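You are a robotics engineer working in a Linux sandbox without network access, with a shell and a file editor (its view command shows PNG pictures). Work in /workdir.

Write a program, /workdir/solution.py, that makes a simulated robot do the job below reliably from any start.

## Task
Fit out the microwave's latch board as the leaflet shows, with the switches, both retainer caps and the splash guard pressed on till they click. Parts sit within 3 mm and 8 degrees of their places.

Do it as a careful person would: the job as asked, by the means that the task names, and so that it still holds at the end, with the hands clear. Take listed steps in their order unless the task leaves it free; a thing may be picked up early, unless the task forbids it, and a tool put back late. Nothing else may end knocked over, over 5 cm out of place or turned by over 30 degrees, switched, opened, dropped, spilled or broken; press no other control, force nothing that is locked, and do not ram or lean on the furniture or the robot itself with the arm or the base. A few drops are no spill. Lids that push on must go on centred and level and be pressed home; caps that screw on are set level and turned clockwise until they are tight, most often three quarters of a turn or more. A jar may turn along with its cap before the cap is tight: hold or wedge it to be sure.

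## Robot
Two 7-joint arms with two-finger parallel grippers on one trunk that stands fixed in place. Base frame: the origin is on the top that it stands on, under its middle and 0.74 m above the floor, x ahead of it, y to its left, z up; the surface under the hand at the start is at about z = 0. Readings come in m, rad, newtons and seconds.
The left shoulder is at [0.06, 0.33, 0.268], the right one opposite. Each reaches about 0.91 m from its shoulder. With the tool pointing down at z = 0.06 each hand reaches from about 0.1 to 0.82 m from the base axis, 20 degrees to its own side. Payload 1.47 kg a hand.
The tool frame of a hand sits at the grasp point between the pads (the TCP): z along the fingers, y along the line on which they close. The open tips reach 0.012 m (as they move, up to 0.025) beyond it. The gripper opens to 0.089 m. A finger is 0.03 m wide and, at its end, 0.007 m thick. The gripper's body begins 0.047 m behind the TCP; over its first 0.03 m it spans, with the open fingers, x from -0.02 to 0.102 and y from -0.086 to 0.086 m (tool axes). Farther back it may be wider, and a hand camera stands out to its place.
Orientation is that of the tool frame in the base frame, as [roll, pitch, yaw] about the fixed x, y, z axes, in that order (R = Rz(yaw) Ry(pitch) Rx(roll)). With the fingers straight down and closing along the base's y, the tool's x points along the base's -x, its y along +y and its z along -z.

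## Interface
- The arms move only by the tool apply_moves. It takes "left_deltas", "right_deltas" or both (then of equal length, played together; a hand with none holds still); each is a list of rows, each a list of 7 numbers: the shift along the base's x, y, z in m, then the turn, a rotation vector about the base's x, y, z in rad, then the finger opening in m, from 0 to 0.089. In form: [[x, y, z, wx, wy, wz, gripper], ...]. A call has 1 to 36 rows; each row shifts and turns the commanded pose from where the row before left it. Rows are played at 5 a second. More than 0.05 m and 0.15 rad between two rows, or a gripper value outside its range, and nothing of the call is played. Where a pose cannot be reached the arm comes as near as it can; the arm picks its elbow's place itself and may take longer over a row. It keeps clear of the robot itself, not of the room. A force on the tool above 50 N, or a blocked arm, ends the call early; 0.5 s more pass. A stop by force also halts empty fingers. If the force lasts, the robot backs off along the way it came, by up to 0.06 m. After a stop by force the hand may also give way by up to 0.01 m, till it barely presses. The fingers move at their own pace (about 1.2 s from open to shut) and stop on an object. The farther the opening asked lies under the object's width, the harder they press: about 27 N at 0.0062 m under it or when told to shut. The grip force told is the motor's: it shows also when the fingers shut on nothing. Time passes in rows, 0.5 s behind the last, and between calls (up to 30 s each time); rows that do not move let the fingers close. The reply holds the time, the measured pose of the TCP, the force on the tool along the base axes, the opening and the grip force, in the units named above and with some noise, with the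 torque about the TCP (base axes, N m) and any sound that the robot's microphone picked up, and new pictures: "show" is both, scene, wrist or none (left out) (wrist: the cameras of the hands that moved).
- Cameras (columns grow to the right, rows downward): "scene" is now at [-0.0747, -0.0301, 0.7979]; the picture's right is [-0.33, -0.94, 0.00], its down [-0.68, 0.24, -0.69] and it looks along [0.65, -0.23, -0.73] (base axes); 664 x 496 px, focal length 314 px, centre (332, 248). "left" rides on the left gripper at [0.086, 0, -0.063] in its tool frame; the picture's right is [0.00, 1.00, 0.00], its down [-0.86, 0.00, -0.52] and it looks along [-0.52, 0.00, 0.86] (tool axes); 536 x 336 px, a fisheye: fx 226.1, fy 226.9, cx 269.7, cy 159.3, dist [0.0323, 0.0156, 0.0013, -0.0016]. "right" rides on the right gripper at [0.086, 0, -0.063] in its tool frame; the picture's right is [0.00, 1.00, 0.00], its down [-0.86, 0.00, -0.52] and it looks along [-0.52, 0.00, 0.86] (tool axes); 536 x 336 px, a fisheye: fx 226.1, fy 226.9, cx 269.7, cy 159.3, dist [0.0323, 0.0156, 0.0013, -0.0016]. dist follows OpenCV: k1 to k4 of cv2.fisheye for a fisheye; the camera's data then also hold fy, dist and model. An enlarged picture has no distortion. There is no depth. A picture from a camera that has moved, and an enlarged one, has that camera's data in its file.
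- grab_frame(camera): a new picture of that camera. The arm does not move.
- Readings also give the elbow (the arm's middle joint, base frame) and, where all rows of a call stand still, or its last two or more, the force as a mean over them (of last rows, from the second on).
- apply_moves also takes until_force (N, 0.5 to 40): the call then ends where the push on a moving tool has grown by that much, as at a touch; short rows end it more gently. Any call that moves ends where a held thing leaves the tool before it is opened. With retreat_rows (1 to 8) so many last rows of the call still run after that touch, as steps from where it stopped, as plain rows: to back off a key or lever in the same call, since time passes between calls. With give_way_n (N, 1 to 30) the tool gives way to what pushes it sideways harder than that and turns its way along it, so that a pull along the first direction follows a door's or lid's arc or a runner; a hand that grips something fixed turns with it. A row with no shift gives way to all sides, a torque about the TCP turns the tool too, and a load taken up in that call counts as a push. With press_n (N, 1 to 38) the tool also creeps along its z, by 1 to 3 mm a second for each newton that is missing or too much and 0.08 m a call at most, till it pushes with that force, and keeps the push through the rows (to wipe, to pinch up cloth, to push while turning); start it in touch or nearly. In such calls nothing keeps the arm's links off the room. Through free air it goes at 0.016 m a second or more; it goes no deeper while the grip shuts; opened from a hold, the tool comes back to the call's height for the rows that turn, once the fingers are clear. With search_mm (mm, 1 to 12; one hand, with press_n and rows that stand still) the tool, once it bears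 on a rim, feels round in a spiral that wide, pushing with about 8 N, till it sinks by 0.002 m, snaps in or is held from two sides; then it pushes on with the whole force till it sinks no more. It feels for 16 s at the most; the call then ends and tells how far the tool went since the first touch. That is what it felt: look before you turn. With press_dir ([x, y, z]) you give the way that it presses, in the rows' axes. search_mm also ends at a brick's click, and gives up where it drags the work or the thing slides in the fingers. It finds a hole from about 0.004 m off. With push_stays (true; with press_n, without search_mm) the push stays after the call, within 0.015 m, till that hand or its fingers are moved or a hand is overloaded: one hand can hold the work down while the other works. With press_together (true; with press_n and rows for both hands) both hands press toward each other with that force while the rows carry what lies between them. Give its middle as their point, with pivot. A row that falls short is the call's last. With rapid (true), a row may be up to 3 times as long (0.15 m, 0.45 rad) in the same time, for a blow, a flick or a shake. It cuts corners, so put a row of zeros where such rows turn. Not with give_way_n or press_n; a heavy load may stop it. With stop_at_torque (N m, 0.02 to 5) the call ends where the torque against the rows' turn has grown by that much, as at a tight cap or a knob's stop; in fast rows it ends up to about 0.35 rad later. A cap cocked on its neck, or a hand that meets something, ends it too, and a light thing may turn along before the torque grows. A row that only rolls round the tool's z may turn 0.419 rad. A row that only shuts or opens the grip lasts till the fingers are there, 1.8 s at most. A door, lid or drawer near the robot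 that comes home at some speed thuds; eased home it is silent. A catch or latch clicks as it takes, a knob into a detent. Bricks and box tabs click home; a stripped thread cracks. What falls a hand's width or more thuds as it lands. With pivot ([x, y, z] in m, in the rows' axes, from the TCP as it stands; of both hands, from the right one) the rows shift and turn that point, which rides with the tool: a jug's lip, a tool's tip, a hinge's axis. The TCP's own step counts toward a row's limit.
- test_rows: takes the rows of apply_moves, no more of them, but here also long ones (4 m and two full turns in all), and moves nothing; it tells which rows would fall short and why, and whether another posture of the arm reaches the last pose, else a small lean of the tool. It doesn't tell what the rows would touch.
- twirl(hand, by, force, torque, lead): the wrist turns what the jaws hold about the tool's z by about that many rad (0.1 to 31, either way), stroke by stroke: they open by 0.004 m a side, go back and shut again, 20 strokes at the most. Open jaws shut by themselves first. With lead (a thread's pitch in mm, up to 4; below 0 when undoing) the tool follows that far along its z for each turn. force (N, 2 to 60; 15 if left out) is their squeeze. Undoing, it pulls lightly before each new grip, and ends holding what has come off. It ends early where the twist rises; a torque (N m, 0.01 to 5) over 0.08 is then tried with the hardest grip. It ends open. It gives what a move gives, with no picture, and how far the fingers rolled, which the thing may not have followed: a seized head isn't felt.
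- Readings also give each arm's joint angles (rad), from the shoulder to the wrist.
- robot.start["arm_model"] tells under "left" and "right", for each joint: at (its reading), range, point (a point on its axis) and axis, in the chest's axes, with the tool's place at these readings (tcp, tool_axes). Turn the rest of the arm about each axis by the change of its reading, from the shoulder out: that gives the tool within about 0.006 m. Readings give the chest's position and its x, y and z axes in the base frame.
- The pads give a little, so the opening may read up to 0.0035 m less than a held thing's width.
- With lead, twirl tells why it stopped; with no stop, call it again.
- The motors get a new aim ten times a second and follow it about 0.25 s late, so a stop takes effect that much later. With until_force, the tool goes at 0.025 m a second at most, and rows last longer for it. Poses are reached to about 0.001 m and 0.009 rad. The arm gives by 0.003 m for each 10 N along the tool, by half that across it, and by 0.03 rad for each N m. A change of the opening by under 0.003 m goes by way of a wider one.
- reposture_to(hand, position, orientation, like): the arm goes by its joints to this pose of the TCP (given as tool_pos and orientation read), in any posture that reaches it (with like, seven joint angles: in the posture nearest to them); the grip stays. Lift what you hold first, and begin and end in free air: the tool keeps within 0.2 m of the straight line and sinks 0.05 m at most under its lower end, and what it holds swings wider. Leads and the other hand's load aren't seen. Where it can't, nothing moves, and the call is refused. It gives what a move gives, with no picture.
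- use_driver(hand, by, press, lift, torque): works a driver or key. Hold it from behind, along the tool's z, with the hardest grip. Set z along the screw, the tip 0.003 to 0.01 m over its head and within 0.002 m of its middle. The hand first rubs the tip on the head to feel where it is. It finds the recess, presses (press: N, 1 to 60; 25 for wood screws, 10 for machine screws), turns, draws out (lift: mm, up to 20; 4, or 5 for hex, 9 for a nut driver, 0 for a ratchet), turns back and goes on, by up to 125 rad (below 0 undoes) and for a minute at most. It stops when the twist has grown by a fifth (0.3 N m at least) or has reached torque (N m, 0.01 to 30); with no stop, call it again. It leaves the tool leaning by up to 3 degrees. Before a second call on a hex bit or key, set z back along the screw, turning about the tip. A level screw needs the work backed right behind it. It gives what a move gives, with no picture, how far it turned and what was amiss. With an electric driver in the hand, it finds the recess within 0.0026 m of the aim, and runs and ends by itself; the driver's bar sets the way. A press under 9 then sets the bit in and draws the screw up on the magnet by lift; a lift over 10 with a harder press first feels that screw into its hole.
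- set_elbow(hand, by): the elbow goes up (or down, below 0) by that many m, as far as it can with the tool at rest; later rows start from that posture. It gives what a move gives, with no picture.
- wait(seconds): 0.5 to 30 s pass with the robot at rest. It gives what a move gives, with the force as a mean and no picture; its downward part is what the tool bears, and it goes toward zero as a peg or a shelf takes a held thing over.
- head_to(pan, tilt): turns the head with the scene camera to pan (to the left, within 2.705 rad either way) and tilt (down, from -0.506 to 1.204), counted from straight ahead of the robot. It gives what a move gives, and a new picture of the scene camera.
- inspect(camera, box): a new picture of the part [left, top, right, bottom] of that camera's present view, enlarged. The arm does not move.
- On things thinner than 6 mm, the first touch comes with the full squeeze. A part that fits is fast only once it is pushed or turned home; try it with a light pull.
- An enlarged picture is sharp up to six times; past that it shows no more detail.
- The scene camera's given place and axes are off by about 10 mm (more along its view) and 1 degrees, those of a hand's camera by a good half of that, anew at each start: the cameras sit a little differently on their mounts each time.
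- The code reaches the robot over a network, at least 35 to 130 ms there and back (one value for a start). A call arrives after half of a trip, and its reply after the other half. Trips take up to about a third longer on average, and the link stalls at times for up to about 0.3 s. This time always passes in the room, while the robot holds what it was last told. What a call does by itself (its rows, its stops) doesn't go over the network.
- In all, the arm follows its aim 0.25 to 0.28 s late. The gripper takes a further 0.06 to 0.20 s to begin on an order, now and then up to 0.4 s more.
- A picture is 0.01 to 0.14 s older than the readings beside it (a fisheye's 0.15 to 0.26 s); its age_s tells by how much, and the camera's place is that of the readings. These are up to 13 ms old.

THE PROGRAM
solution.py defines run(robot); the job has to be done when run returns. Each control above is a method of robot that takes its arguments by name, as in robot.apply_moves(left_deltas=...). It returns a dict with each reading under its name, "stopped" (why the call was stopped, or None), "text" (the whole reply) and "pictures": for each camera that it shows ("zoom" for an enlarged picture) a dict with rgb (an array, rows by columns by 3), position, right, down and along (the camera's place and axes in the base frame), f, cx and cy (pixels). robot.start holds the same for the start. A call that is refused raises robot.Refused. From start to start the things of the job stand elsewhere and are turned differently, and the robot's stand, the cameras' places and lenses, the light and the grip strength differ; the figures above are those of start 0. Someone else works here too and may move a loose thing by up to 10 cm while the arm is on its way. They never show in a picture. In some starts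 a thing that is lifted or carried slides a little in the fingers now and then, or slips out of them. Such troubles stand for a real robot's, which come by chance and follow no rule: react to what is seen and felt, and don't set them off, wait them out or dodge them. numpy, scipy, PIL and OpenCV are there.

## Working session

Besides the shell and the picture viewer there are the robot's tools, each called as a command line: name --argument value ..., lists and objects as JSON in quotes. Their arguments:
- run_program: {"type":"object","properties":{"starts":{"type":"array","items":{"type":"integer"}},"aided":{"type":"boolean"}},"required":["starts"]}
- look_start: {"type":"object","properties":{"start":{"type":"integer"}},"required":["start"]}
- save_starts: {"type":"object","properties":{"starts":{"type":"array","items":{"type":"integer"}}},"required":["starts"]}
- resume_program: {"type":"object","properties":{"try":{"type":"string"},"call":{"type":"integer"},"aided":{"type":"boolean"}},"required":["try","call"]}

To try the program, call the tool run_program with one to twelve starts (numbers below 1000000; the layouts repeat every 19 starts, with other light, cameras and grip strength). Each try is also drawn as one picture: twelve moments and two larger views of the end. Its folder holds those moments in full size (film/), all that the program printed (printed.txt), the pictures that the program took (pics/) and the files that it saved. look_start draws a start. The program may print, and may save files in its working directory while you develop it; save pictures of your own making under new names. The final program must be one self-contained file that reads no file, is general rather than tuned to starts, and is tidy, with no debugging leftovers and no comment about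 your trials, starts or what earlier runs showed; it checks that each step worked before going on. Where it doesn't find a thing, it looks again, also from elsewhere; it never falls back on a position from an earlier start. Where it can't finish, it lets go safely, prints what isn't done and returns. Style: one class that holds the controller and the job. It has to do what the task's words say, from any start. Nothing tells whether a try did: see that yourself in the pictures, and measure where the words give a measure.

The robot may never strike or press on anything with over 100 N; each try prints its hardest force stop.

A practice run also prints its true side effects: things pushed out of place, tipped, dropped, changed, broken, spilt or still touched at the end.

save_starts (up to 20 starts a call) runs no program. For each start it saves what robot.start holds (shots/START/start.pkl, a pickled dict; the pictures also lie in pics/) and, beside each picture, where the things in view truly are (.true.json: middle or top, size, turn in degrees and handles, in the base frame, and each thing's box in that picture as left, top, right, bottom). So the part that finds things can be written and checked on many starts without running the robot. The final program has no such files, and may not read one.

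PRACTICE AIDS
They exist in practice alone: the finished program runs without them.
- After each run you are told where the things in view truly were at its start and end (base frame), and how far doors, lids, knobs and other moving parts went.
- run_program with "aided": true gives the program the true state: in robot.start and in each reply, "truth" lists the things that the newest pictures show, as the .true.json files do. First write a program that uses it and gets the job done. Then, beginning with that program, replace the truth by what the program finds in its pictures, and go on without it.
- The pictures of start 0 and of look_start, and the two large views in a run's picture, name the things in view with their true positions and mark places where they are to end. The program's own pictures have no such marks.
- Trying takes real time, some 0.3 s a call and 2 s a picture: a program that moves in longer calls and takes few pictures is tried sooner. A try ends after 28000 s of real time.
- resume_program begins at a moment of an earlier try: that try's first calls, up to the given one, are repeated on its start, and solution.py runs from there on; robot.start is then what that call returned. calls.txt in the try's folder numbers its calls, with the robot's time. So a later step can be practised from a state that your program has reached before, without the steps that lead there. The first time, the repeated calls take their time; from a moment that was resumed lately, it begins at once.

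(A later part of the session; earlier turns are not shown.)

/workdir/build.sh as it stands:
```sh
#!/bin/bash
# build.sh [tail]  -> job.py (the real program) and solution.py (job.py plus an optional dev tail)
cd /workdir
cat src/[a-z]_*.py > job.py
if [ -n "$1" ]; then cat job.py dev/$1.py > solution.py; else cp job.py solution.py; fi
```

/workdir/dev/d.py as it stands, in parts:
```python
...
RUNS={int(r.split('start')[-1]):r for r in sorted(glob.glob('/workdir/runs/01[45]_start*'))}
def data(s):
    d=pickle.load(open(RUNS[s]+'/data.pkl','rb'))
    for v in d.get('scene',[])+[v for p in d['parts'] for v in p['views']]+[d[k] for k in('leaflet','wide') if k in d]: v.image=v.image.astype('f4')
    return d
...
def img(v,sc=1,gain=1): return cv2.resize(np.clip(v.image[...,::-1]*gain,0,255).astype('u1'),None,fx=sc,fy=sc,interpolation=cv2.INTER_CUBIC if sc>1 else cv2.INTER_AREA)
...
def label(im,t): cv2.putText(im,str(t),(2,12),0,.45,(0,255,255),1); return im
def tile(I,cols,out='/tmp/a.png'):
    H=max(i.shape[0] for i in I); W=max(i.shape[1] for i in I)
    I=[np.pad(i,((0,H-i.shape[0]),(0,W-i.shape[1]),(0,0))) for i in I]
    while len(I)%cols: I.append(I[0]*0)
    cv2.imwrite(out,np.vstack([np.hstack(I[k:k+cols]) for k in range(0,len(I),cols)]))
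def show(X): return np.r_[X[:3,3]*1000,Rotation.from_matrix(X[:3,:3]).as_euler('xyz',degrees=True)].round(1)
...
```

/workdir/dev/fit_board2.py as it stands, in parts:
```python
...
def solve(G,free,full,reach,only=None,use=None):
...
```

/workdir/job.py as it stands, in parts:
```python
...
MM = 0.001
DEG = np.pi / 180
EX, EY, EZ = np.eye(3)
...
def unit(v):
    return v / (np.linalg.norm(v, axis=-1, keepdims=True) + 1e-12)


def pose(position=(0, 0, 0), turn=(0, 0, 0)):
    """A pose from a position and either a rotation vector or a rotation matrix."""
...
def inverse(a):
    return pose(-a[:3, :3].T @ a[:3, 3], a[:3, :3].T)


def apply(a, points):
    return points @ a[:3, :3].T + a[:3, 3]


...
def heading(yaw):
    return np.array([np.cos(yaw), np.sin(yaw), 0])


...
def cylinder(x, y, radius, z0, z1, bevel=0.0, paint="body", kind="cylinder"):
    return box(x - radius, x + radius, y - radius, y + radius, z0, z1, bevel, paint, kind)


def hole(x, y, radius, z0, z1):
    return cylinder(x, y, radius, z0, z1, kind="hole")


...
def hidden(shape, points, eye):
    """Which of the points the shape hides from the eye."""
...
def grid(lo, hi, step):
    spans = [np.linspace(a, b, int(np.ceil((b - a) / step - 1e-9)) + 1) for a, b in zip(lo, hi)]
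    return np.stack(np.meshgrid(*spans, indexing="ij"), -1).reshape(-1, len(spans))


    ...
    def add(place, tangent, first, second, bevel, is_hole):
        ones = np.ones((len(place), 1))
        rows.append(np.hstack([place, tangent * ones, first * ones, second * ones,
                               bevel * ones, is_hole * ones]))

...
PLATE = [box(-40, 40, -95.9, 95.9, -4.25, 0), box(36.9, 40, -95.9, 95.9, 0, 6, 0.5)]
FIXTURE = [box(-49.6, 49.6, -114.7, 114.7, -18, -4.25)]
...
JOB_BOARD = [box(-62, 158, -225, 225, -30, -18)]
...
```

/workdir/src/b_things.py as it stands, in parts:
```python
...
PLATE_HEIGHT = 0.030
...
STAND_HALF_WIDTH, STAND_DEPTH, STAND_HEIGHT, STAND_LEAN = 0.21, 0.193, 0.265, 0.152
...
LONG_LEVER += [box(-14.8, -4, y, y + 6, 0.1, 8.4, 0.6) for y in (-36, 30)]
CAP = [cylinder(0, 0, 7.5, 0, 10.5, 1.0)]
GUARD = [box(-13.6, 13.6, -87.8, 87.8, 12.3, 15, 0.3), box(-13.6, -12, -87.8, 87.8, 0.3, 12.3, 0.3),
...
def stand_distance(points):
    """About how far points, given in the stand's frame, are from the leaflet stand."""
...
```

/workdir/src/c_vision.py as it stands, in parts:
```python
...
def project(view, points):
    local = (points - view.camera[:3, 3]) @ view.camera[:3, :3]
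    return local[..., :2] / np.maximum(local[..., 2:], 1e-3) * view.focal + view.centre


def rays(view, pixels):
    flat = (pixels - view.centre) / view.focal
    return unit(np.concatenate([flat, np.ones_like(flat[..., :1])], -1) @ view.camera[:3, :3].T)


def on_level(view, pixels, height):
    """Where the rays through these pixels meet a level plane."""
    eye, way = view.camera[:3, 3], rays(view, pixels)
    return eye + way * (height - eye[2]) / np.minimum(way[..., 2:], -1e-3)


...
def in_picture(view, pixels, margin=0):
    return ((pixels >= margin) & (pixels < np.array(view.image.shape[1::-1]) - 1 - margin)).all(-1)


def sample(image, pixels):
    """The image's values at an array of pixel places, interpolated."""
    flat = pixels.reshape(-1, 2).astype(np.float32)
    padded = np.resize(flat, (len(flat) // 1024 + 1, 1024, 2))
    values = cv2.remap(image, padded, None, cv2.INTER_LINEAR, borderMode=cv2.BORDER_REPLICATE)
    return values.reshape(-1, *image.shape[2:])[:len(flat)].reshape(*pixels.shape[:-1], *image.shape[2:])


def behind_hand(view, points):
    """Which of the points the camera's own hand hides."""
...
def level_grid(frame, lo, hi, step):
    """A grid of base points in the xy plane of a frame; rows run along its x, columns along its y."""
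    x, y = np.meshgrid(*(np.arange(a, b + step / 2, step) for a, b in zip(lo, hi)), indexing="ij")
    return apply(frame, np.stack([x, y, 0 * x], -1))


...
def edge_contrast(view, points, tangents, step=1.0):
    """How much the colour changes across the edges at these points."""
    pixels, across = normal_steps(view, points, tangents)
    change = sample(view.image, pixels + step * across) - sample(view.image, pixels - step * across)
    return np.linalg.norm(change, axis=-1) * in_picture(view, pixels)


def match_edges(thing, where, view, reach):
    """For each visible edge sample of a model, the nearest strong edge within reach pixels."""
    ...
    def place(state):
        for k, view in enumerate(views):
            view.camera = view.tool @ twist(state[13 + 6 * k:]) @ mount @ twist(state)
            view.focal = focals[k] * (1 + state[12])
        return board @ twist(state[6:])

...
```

View /tmp/a.png

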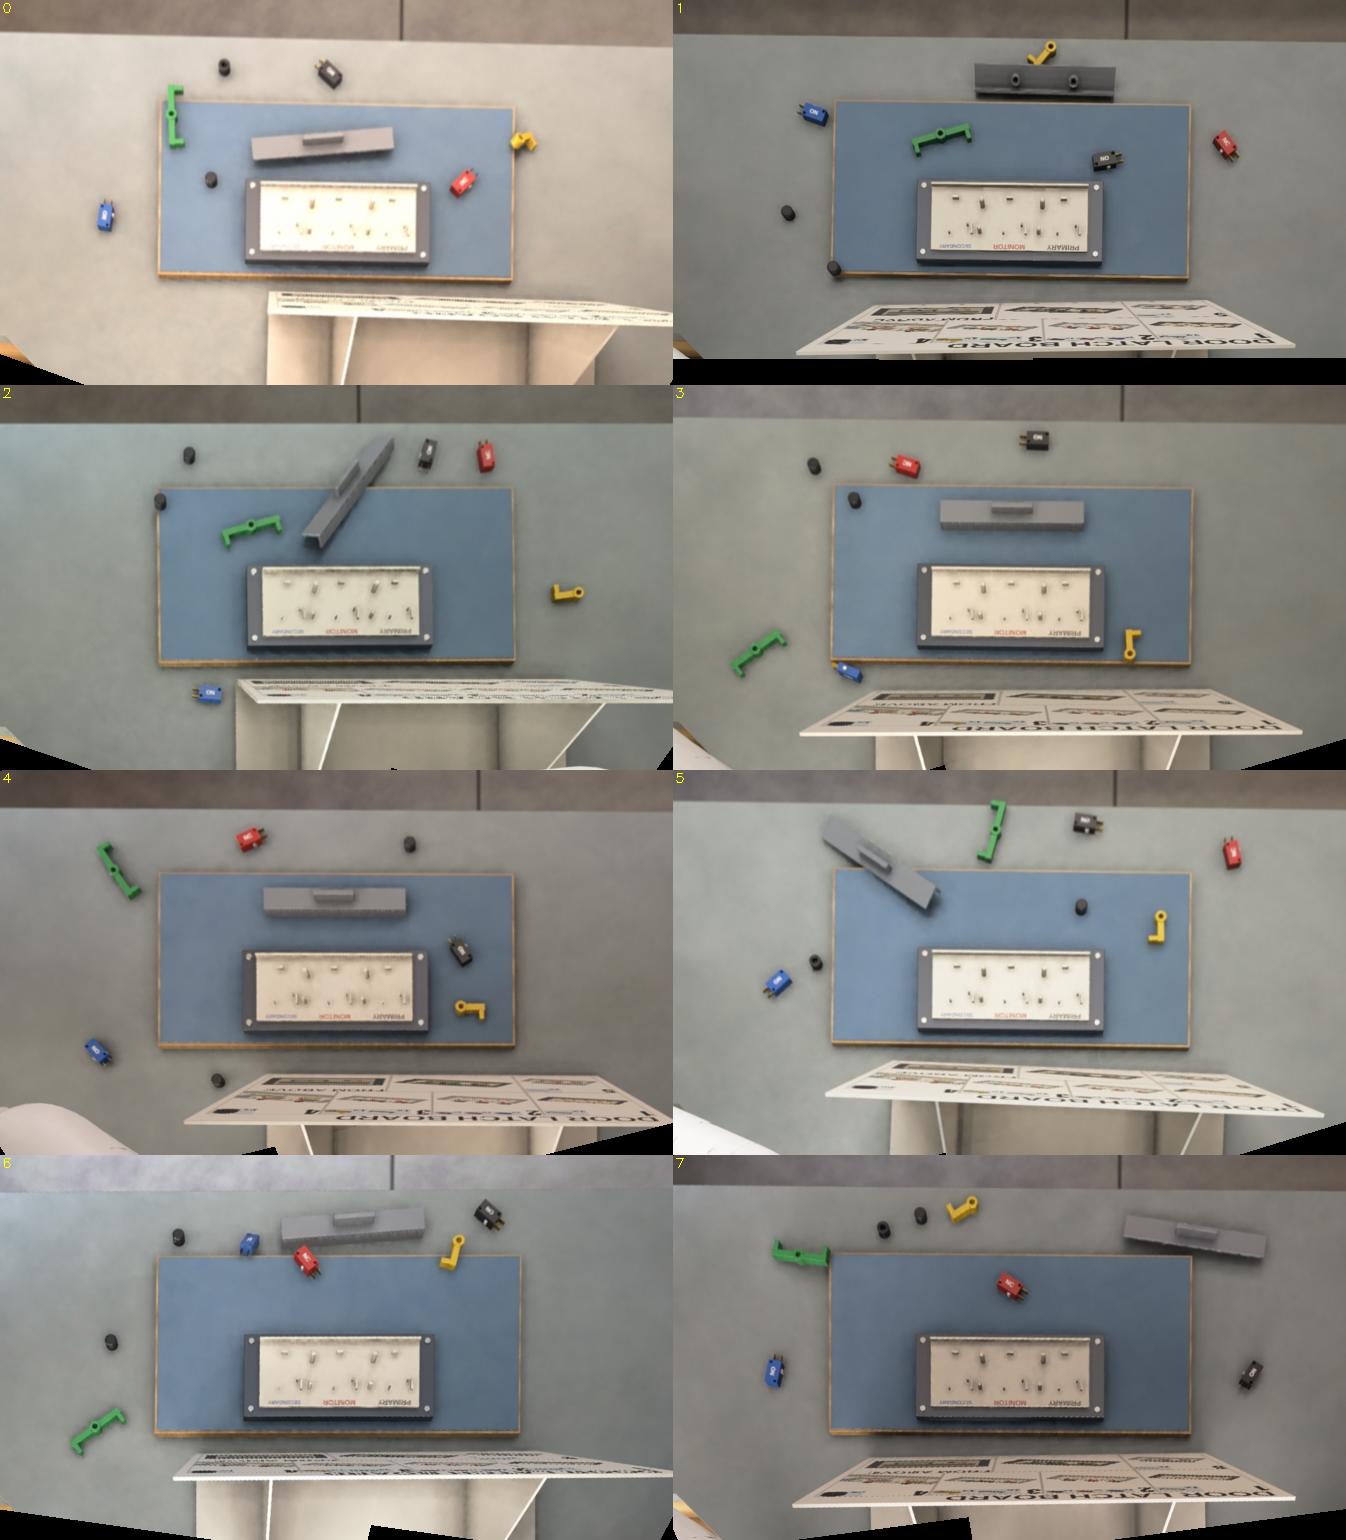

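View /tmp/b.png

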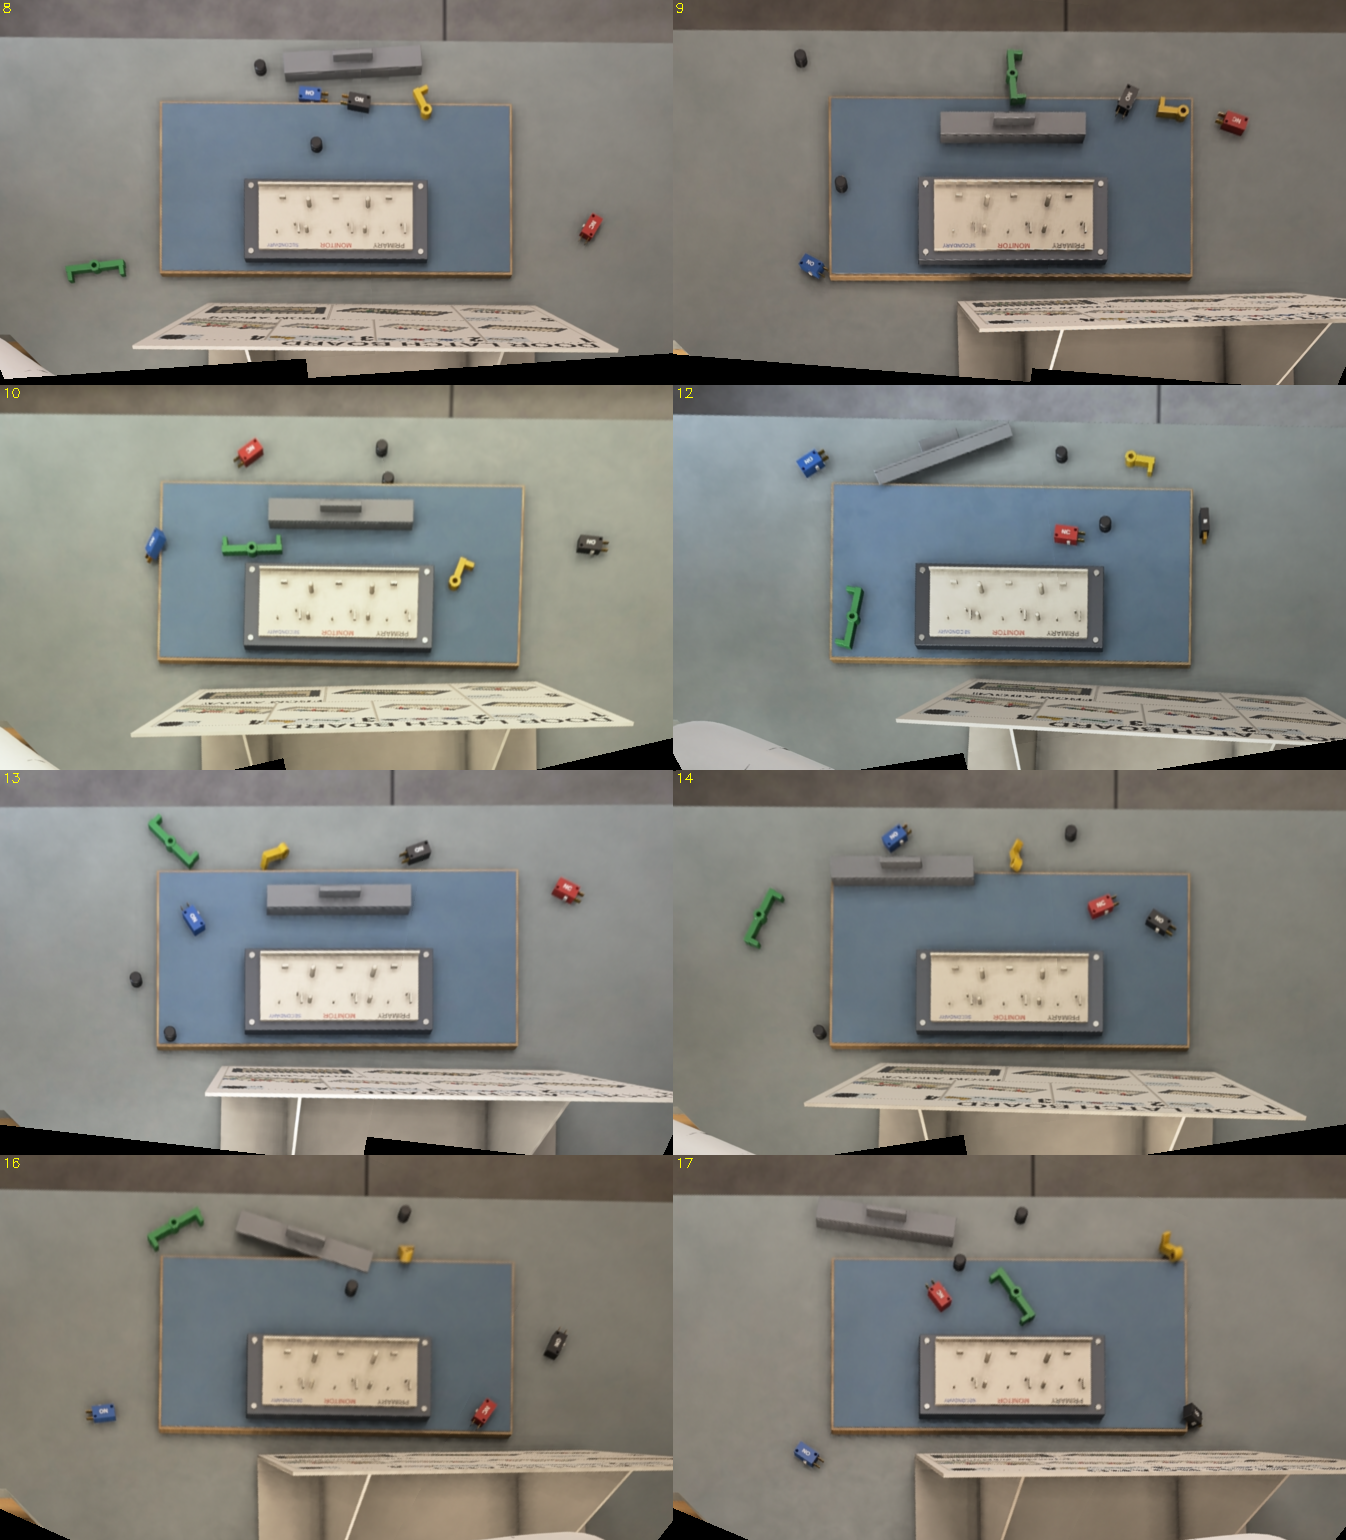

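```bash
cd /workdir/dev && cat > t_view2.py <<'E'
from d import *
I=[]
for s in sorted(RUNS):
    d=data(s)
    for p in d['parts']:
        t=p['truth']
        if t['tilt']>4 and 'cap' not in t['name'] or 4<t['tilt']<170:
            V=p['views']; V=V+V[:1]*(3-len(V))
            for v in V: I.append(label(cv2.resize(img(v),(170,170),interpolation=cv2.INTER_AREA),f"{s} {t['name'][:6]} {t['tilt']}"))
print(len(I))
tile(I,9)
E
python t_view2.py
```

```text
51
```

View /tmp/a.png

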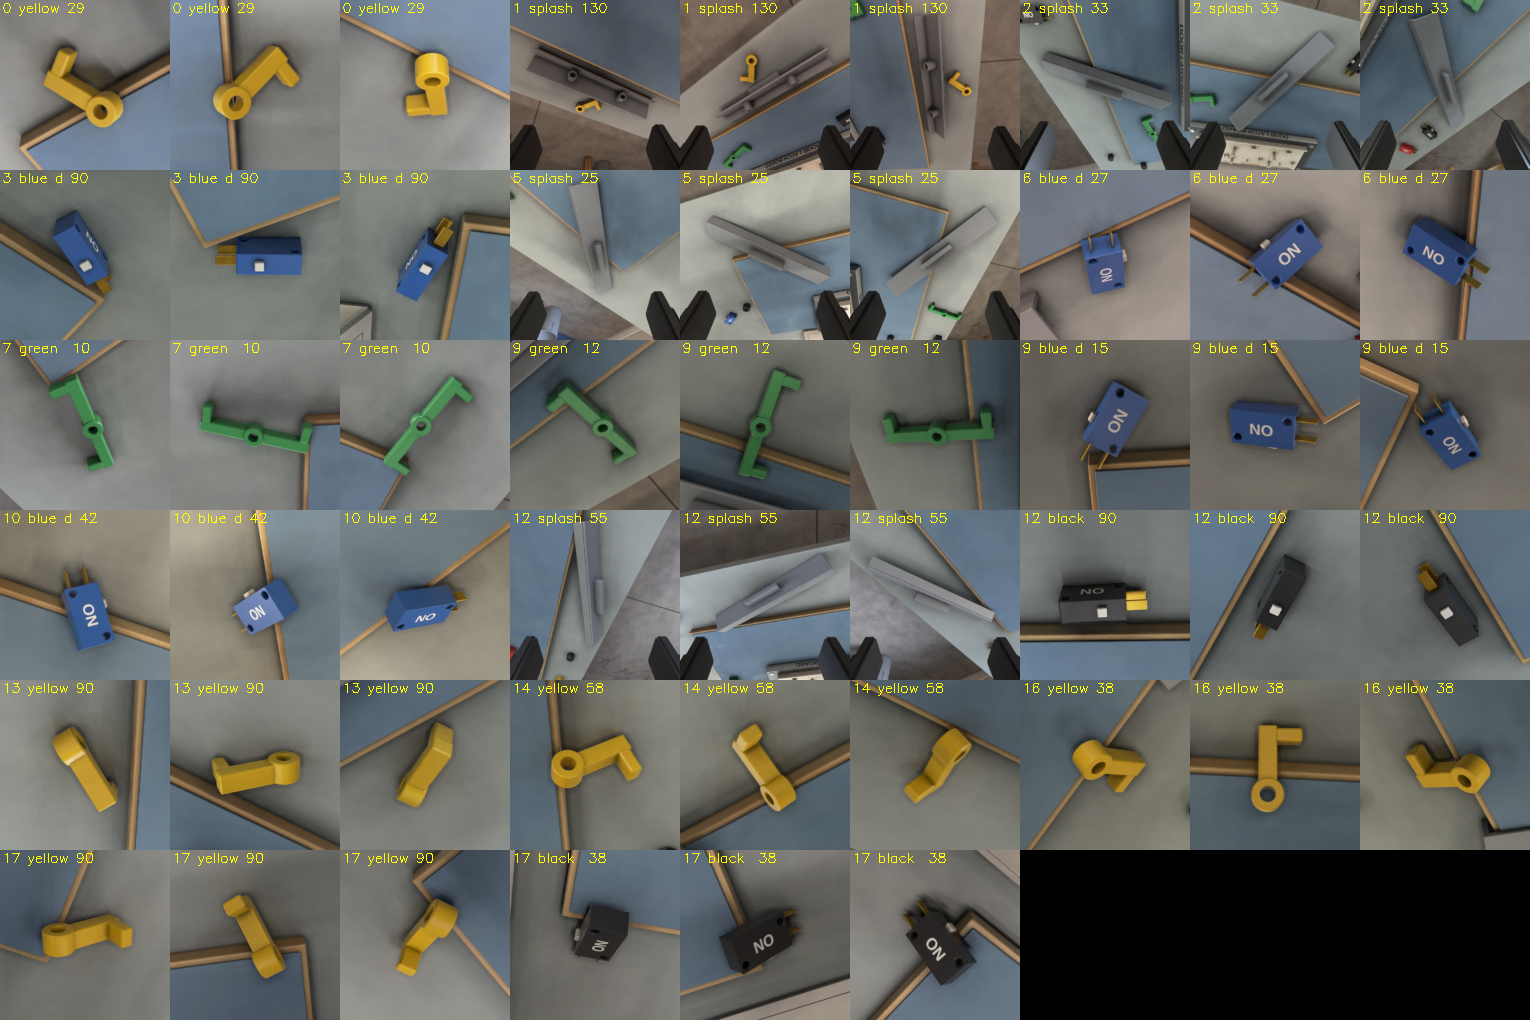

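```bash
cd /workdir/dev && cat > t_m.py <<'E'
from d import *
I=[];J=[]
def mag(im):
    l=np.log(cv2.GaussianBlur(im,(0,0),1.2)+4); m=(l[...,0]+l[...,2])/2-l[...,1]; return m
for s in sorted(RUNS):
    d=data(s); B=d['board']
    P=level_grid(B@pose([0,0,-.018]),[-.12,-.40],[.26,.40],.002)
    out=np.zeros(P.shape,'f4')
    for v in d['scene']:
        u=project(v,P); m=in_picture(v,u); out[m]=sample(v.image,u)[m]
    m=mag(out); m-=np.median(m)
    im=np.ascontiguousarray(np.clip(128+m*1500,0,255)[::-1,::-1].astype('u1')); I.append(label(cv2.cvtColor(im,cv2.COLOR_GRAY2BGR),s))
    for p in d['parts']:
        if 'guard' in p['truth']['name']:
            for v in p['views']:
                m=mag(v.image); m-=np.median(m)
                J.append(label(cv2.resize(cv2.cvtColor(np.clip(128+m*1500,0,255).astype('u1'),cv2.COLOR_GRAY2BGR),(170,170),interpolation=cv2.INTER_AREA),s))
tile(I,4,'/tmp/a.png'); tile(J,9,'/tmp/b.png')
E
python t_m.py
```

```text
(no output)
```

View /tmp/a.png

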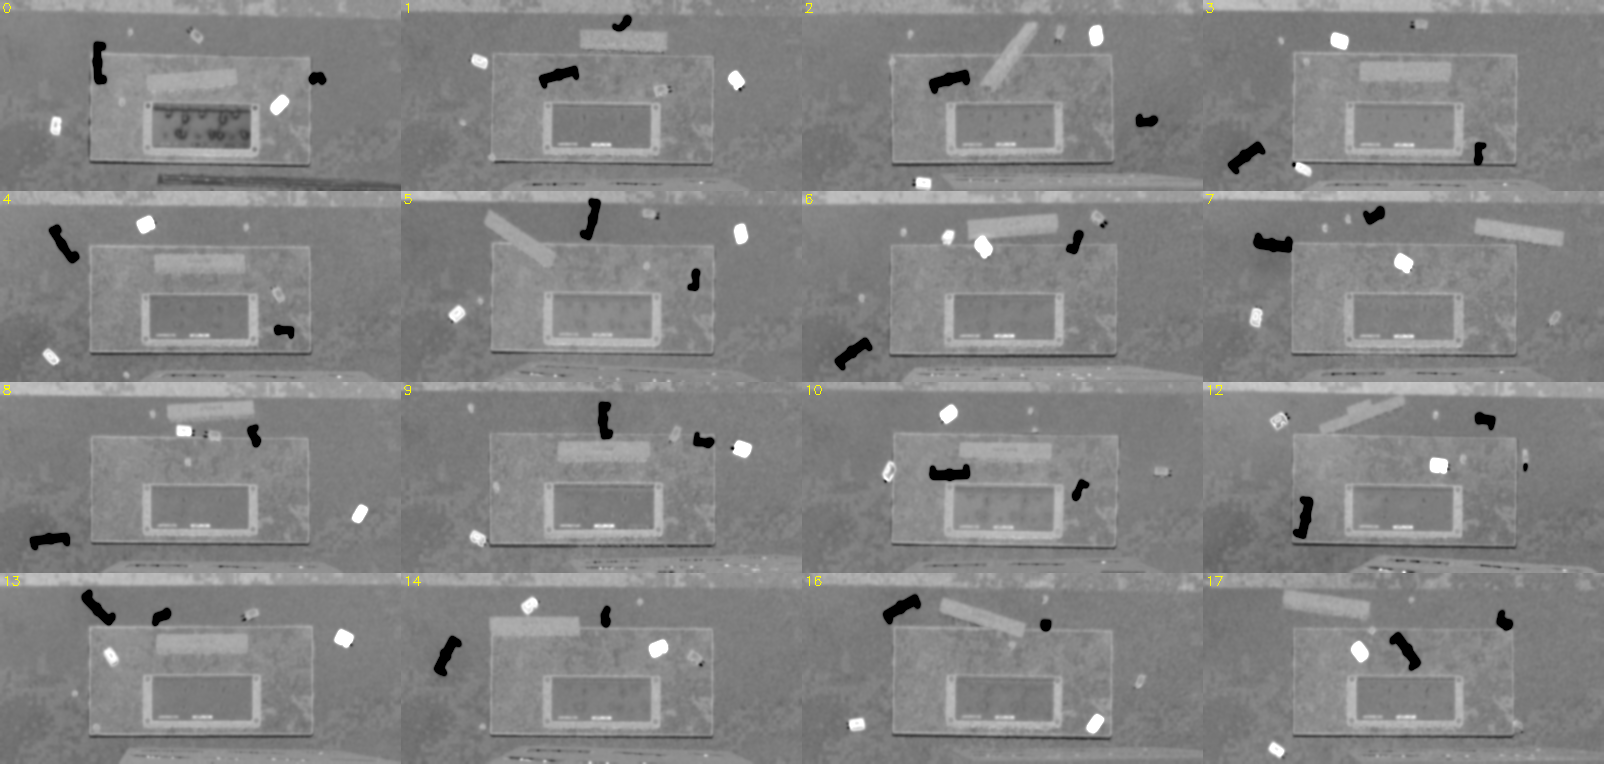

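View /tmp/b.png

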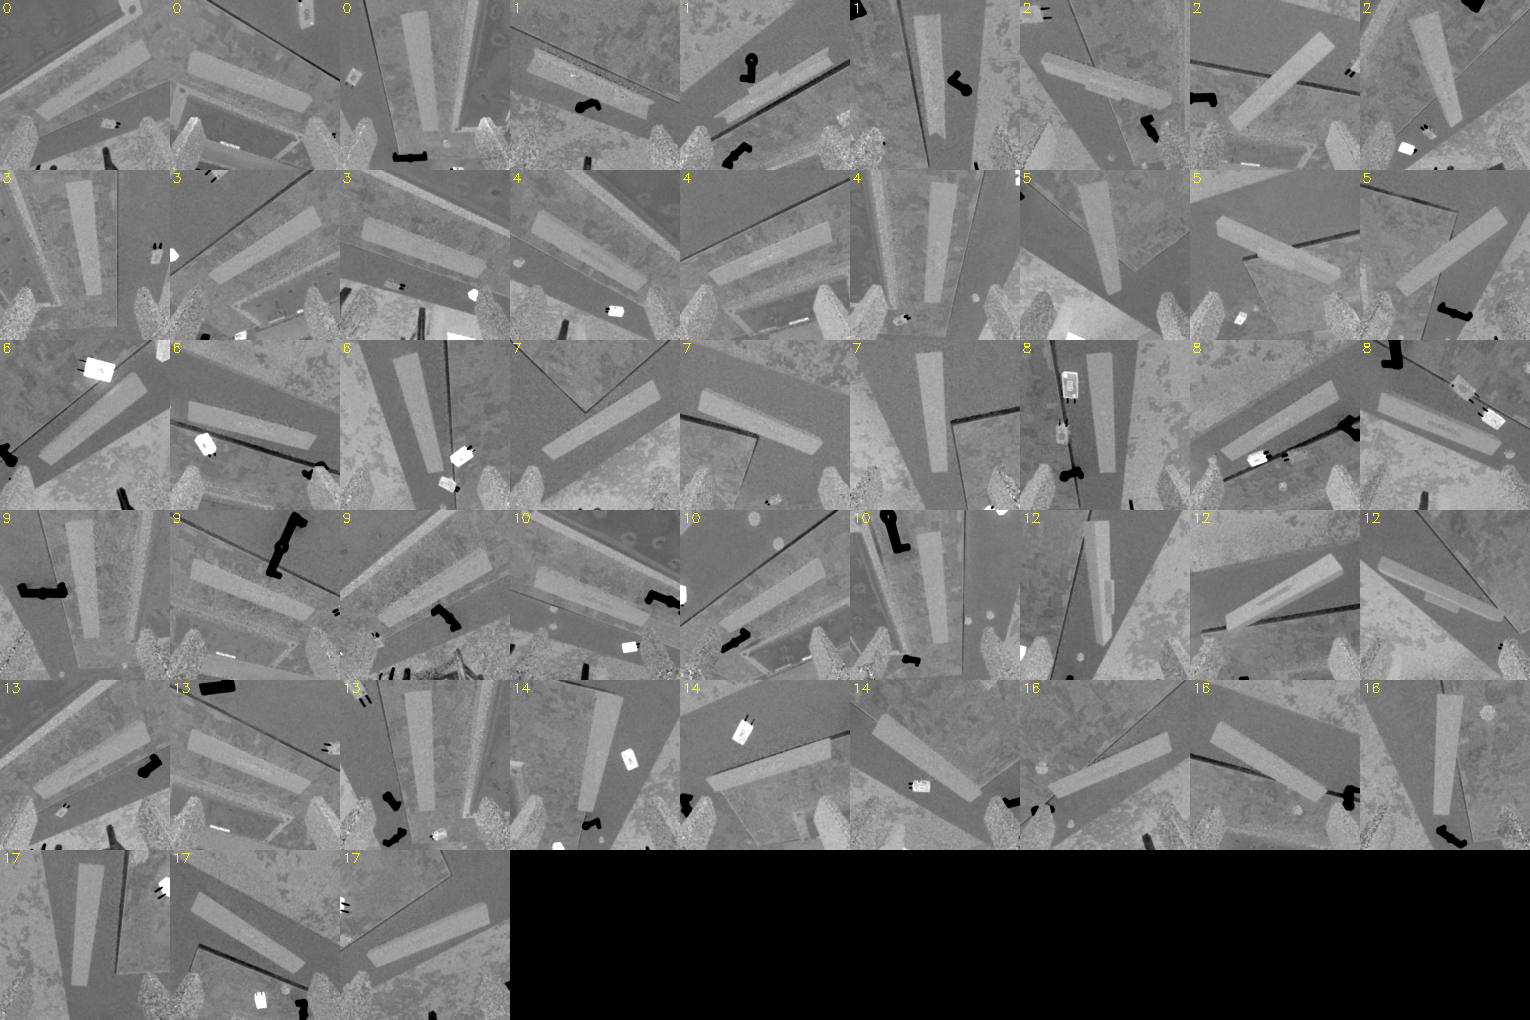

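```bash
cd /workdir/dev && cat > t_col.py <<'E'
from d import *
# colour statistics: job board relative to mat, from the head pictures
R=[]
for s in sorted(RUNS):
    d=data(s); B=d['board']
    def col(lo,hi,z):
        P=level_grid(B@pose([0,0,z]),lo,hi,.004).reshape(-1,3); c=[]
        for v in d['scene']:
            u=project(v,P); m=in_picture(v,u); c.append(sample(v.image,u)[m])
        return np.median(np.vstack(c),0)
    mat=np.median([col([-.05,a],[.2,b],-.03) for a,b in((-.3,-.24),(.24,.3))],0); jb=col([.06,-.22],[.15,.22],-.018); fx=col([-.03,.1],[.03,.112],-.004)
    # far edge
    best=[]
    for v in d['scene'][:1]:
        for x in np.arange(.18,.3,.002):
            for yaw in np.arange(-.06,.061,.005):
                P=apply(B@pose([x,0,-.03],yaw*EZ),np.linspace(-.4*EY,0*EY,40)); best.append((np.median(edge_contrast(v,P,B[:3,1],2)),x,yaw))
    print(s,mat,(jb/mat).round(3),fx/mat,np.round(max(best),3),show(B))
E
python t_col.py
```

```text
0 [206.65 194.83 179.74] [0.75 0.87 1.02] [0.76 0.74 0.79] [99.79  0.24 -0.03] [ 401.8 -110.4   29.9    0.     0.     0.2]
1 [134.3  133.22 127.02] [0.74 0.87 1.02] [0.79 0.8  0.86] [69.15  0.24 -0.01] [352.1  40.   29.9  -0.    0.   -0.1]
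2 [140.62 145.42 137.44] [0.72 0.83 0.97] [0.79 0.78 0.84] [79.46  0.24  0.01] [ 401.9 -209.9   29.9    0.    -0.    -0. ]
3 [143.03 141.44 131.01] [0.75 0.86 1.  ] [0.68 0.68 0.73] [49.95  0.25 -0.01] [352.2  40.   29.9  -0.    0.    0.2]
4 [132.65 128.75 121.36] [0.78 0.9  1.05] [0.64 0.64 0.7 ] [60.02  0.24 -0.01] [352.  140.1  29.8  -0.   -0.   -0. ]
5 [166.14 167.32 159.91] [0.74 0.87 1.02] [0.77 0.76 0.81] [87.94  0.25 -0.01] [352.  40.  30.  -0.   0.  -0.]
6 [137.96 140.37 137.16] [0.78 0.9  1.06] [0.63 0.65 0.72] [15.4   0.25 -0.  ] [ 401.9 -110.1   30.     0.    -0.    -0.2]
7 [124.74 121.86 116.69] [0.7  0.81 0.96] [0.68 0.67 0.71] [44.55  0.25 -0.01] [351.9  39.9  30.   -0.   -0.    0.1]
8 [142.08 139.54 132.57] [0.77 0.89 1.05] [0.71 0.7  0.76] [44.48  0.24 -0.  ] [352.1  40.1  30.   -0.   -0.   -0.1]
9 [124.97 120.12 112.61] [0.69 0.8  0.93] [0.8  0.81 0.88] [72.43  0.25 -0.  ] [ 402. -110.   30.    0.    0.   -0.]
10 [163.84 165.56 149.11] [0.72 0.84 0.98] [0.75 0.75 0.8 ] [66.28  0.25 -0.01] [352.3  39.1  30.    0.   -0.   -0.6]
12 [129.52 136.64 135.18] [0.82 0.95 1.12] [0.58 0.57 0.6 ] [14.08  0.25 -0.03] [352.2 139.9  30.1  -0.   -0.    0.1]
13 [146.96 148.87 146.43] [0.75 0.87 1.02] [0.77 0.76 0.81] [58.5   0.25  0.01] [ 402.  -110.    30.2    0.     0.    -0.1]
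14 [131.4  129.96 120.31] [0.77 0.89 1.04] [0.73 0.74 0.81] [57.22  0.24 -0.01] [351.9  39.9  29.9  -0.   -0.   -0.1]
16 [133.07 127.41 114.31] [0.75 0.86 1.01] [0.78 0.78 0.84] [79.5   0.24 -0.01] [ 401.9 -210.    30.     0.    -0.    -0.1]
17 [139.56 134.5  124.48] [0.73 0.84 0.98] [0.81 0.8  0.87] [81.11  0.24 -0.01] [ 402.  -210.    29.9    0.     0.    -0.1]
```

```bash
cd /workdir/dev && cat > t_col2.py <<'E'
from d import *
import matplotlib
E
python t_col2.py; cat > t_col2.py <<'E'
from d import *
TINT=np.array([.75,.87,1.02])
def balanced(v,B):
    px=grid([0,0],np.array(v.image.shape[1::-1])-1,6); P=on_level(v,px,0); L=apply(inverse(B),P); eye=apply(inverse(B),v.camera[:3,3])
    jb=hidden(JOB_BOARD,L,eye); blind=hidden(PLATE+FIXTURE,L,eye)|behind_hand(v,P)|(L[:,0]>.24)
    c=sample(v.image,px)/np.where(jb[:,None],TINT,1)
    return v.image/np.median(c[~blind],0)
# density plots: x=log(r/b) y=log(g/sqrt(rb)) ; x=log(r/b), y=log brightness
A=np.zeros((2,600,800,3),'f4')
col=dict(red=(0,0,1),yellow=(0,1,1),green=(0,1,0),blue=(1,.3,0),black=(1,0,1),splash=(1,1,1))
for s in sorted(RUNS):
    d=data(s)
    for p in d['parts']:
        k=p['truth']['name'].split()[0]
        if k=='splash': continue
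        for v in p['views']:
            l=np.log(balanced(v,d['board'])[100:-100:3,100:-100:3].reshape(-1,3)+.02)
            x=np.clip((l[:,0]-l[:,2])*200+400,0,799).astype(int); y=np.clip(300-(l[:,1]-(l[:,0]+l[:,2])/2)*300,0,599).astype(int); z=np.clip(150-l.mean(1)*200,0,599).astype(int)
            np.add.at(A[0],(y,x),col[k]); np.add.at(A[1],(z,x),col[k])
A=np.clip(np.log1p(A)*70,0,255).astype('u1')
for k in range(2):
    for x in range(0,800,100): cv2.line(A[k],(x,0),(x,600),(50,50,50)); cv2.putText(A[k],str((x-400)/200),(x,595),0,.4,(255,255,255))
    for y in range(0,600,75 if k==0 else 50): cv2.line(A[k],(0,y),(800,y),(50,50,50)); cv2.putText(A[k],str((300-y)/300 if k==0 else (150-y)/200),(0,y),0,.4,(255,255,255))
tile(list(A),2)
E
python t_col2.py
```

```text
Traceback (most recent call last):
  File "/workdir/dev/t_col2.py", line 2, in <module>
    import matplotlib
ModuleNotFoundError: No module named 'matplotlib'
```

View /tmp/a.png

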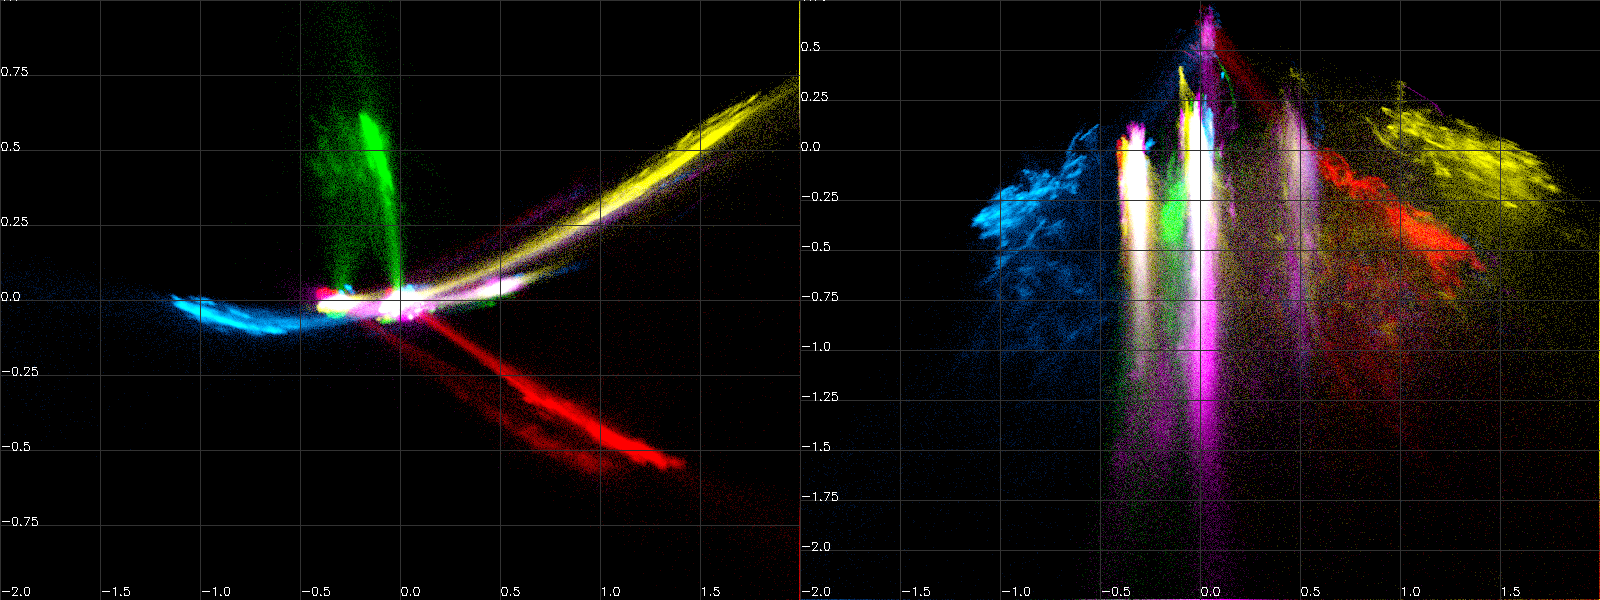

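```bash
cd /workdir && python - <<'E'
import re
p='src/b_things.py'; s=open(p).read()
s=s.replace("CAP = [cylinder(0, 0, 7.5, 0, 10.5, 1.0)]","CAP = [cylinder(0, 0, 7.5, 0, 10.5, 1.0), hole(0, 0, 3.9, 0, 7)]")
open(p,'w').write(s)
E
cat > src/d_parts.py <<'E'


# ---------------------------------------------------------------- finding the parts

JOB_BOARD_TINT = (0.75, 0.87, 1.02)


def tinted(view):
    """The view with its purple cast brought out, which tells the guard and the floor from the mat."""
    purple = view.image @ np.float32([2, -4, 2])
    return Record(**{**vars(view), "image": np.dstack([view.image, cv2.GaussianBlur(purple, (0, 0), 1)])})


def match_table_edge(views, board):
    """A frame on the table's far edge, with x pointing off the table."""
    line = np.linspace(-0.4 * EY, 0.4 * EY, 60)
    views = [tinted(v) for v in views]

    def contrast(frame):
        return np.median(np.max([edge_contrast(v, apply(frame, line), frame[:3, 1], 2.5) for v in views], 0))

    return max((board @ pose([x, 0, -PLATE_HEIGHT], yaw * EZ)
                for x, yaw in product(np.arange(0.175, 0.4, 0.003), np.arange(-0.06, 0.061, 0.01))), key=contrast)


def colour_masks(view, place, covers=()):
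    """Where each of the parts' colours shows in a view, and where such a colour could not be told.

    The colours are taken relative to the mat's. Covers are (shape, pose) pairs to be disregarded.
    """
    size = view.image.shape[1::-1]
    pixels = (grid((0, 0), np.array(size) // 4 - 1, 1) + 0.5) * size / (np.array(size) // 4) - 0.5
    floor, eye = on_level(view, pixels, 0), view.camera[:3, 3]

    def behind(shape, frame):
        return hidden(shape, apply(inverse(frame), floor), apply(inverse(frame), eye))

    def full(flags):
        coarse = flags.reshape(size[0] // 4, size[1] // 4).T.astype(np.uint8)
        return cv2.resize(cv2.dilate(coarse, np.ones((3, 3))), size, interpolation=cv2.INTER_NEAREST) > 0

    sight = floor + (eye - floor) * np.minimum(np.arange(0, STAND_HEIGHT, 0.02) / eye[2], 1)[:, None, None]
    blind = behind_hand(view, floor) | (stand_distance(apply(inverse(place.stand), sight)).min(0) < 0.008)
    for shape, frame in covers:
        blind |= behind(shape, frame)
    plate, fixture = behind(PLATE, place.board), behind(FIXTURE, place.board)
    dull = blind | (fixture & ~plate) | (apply(inverse(place.table_edge), floor)[:, 0] > -2 * MM)
    ground = sample(view.image, pixels) / np.where(behind(JOB_BOARD, place.board)[:, None], JOB_BOARD_TINT, 1)
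    plain = ~dull & ~plate
    white = np.median(ground[plain], 0) if plain.mean() > 0.05 else np.median(ground[~blind], 0) / PLATE_TINT
    red, green, blue = np.moveaxis(np.log(cv2.GaussianBlur(view.image, (0, 0), 1) / white + 0.02), -1, 0)
    warmth, greenness, light = red - blue, green - (red + blue) / 2, (red + green + blue) / 3
    neutral = (np.abs(warmth) < 0.2) & (np.abs(greenness) < 0.1)
    blind, dull = full(blind), full(dull)
    tests = dict(red=((greenness < -0.17) & (warmth > 0.1), blind),
                 green=((greenness > 0.22) & (warmth < 0.25), blind),
                 yellow=((greenness > 0.17) & (warmth > 0.6), blind),
                 blue=((warmth < -0.5) & (light > -1.5), blind),
                 black=(neutral & (light < -0.5), dull),
                 grey=(neutral & (cv2.blur(greenness, (3, 3)) < -0.016), dull))
    return {name: (shows & ~unknown, unknown) for name, (shows, unknown) in tests.items()}


def blobs(mask, thinnest):
    """The outlines of a mask's patches, without what is thinner than so many pixels."""
    brush = cv2.getStructuringElement(cv2.MORPH_ELLIPSE, (int(thinnest) | 1,) * 2)
    mask = cv2.morphologyEx(mask.astype(np.uint8), cv2.MORPH_CLOSE, np.ones((3, 3)))
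    mask = cv2.morphologyEx(mask, cv2.MORPH_OPEN, brush)
    return [c[:, 0].astype(np.float32) for c in cv2.findContours(mask, cv2.RETR_EXTERNAL, cv2.CHAIN_APPROX_NONE)[0]]


def touching_planes(view, outline, unknown):
    """The outward normals and offsets of planes through the eye that touch an outline."""
    hull = cv2.approxPolyDP(cv2.convexHull(outline), 1.5, True)[:, 0]
    sides = np.roll(hull, -1, 0) - hull
    sides = sides[np.argsort(-np.linalg.norm(sides, axis=1))[:6]]
    ways = np.vstack([[heading(a)[:2] for a in np.arange(12) * 30 * DEG], unit(sides[:, ::-1] * [1, -1])])
    touch = outline[(outline @ ways.T).argmax(0)]
    sure = in_picture(view, touch, 2) & (sample(unknown.astype(np.float32), touch + 3 * ways) == 0)
    normals = unit(np.cross(rays(view, touch + ways[:, ::-1] * [-1, 1]), rays(view, touch)))[sure]
    return np.column_stack([normals, normals @ view.camera[:3, 3]])


def fit_hull(hull, planes, around, count):
    """The poses of a convex hull that best touch the planes, all of them unlike each other."""
    middle, size = (hull.max(0) + hull.min(0)) / 2, np.linalg.norm(np.ptp(hull, axis=0))
    hull, normals, offsets = hull - middle, planes[:, :3], planes[:, 3]
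    turns = Rotation.random(500, random_state=1)
    places = around + np.random.default_rng(1).normal(0, 4 * MM, (len(turns), 3))
    for scale, kept in zip(np.geomspace(size / 5, 0.7 * MM, 12), np.linspace(500, 150, 12).astype(int)):
        corner = hull @ turns.as_matrix().transpose(0, 2, 1)
        corner = np.take_along_axis(corner, (normals @ corner.transpose(0, 2, 1)).argmax(2)[..., None], 1)
        miss = offsets - ((corner + places[:, None]) * normals).sum(2)
        slopes = np.concatenate([np.broadcast_to(normals, corner.shape), np.cross(corner, normals)], 2)
        weighted = slopes.transpose(0, 2, 1) / (1 + (miss / scale) ** 2)[:, None]
        damping = np.diag([0.1] * 3 + [(2 * scale) ** 2] * 3)
        step = np.linalg.solve(weighted @ slopes + damping, weighted @ miss[..., None])[..., 0]
        order = np.argsort(np.log1p((miss / scale) ** 2).sum(1))[:kept]
        places, turns = (places + step[:, :3])[order], (Rotation.from_rotvec(step[:, 3:]) * turns)[order]
    return [pose(p, turn) @ pose(-middle) for p, turn in zip(places, turns.as_matrix())]


def edge_support(thing, where, views):
    """How many of a model's visible edge samples lie on edges of the pictures, and how many there are."""
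    shares = []
    for view in views:
        pixel = 0.5 * MM * view.focal / np.linalg.norm(where[:3, 3] - view.camera[:3, 3])
        match = match_edges(thing, where, view, pixel + 2)
        shares.append(np.minimum(match.strength / 5, 1) * np.exp(-(match.miss / (0.6 * pixel + 0.7)) ** 2))
    shares = np.concatenate(shares)
    return shares.sum(), len(shares)
E
sed -i 's/^JOB_BOARD_TINT = .*/JOB_BOARD_TINT, PLATE_TINT = (0.75, 0.87, 1.02), (1.6, 1.55, 1.5)/' src/d_parts.py
./build.sh; cd dev; cat > t_mask.py <<'E'
from d import *
KIND=dict(red='red',yellow='yellow',green='green',blue='blue',black='black',splash='grey')
def world(d):
    w=Record(board=d['board'],stand=d['stand']); w.table_edge=match_table_edge(d['scene'],d['board']); return w
if __name__=='__main__':
  I=[];want=sys.argv[1:]
  for s in sorted(RUNS):
    d=data(s); t=time.time(); w=world(d); 
    for p in d['parts']:
        k=KIND[p['truth']['name'].split()[0]]
        if k not in want: continue
        for v in p['views']:
            t=time.time(); m,u=colour_masks(v,w)[k]; dt=time.time()-t
            im=img(v); im[u]=im[u]//2+np.uint8([0,0,60]); px=v.focal/.2*MM
            for c in blobs(m,3*px if k!='grey' else 6*px): cv2.polylines(im,[c.astype('i4')],True,(0,255,0),3)
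            I.append(label(cv2.resize(im,(128,128),interpolation=cv2.INTER_AREA),s))
    print(s,show(inverse(d['board'])@w.table_edge),dt)
  tile(I,12)
E
python t_mask.py black
```

```text
0 [241.   -0.  -30.    0.    0.   -1.1] 0.18135404586791992
1 [244.    0.  -30.    0.    0.   -0.6] 0.1972792148590088
2 [244.   0. -30.   0.   0.   0.] 0.168532133102417
3 [247.    0.  -30.    0.    0.   -0.6] 0.159653902053833
4 [241.  -0. -30.   0.   0.   0.] 0.17746973037719727
5 [247.    0.  -30.    0.    0.   -0.6] 0.17779040336608887
6 [247.   0. -30.   0.   0.   0.] 0.15441417694091797
7 [250.    0.  -30.    0.    0.   -0.6] 0.1728217601776123
8 [241.    0.  -30.    0.    0.   -0.6] 0.17501020431518555
9 [253.   0. -30.   0.   0.   0.] 0.1517496109008789
10 [253.    0.  -30.    0.    0.   -0.6] 0.17118525505065918
12 [247.    0.  -30.    0.    0.   -1.1] 0.17041492462158203
13 [247.  -0. -30.   0.   0.   0.] 0.1588306427001953
14 [244.   0. -30.   0.   0.   0.] 0.15209293365478516
16 [241.    0.  -30.    0.    0.   -1.1] 0.17225360870361328
17 [238.    0.  -30.    0.    0.   -0.6] 0.14416933059692383
```

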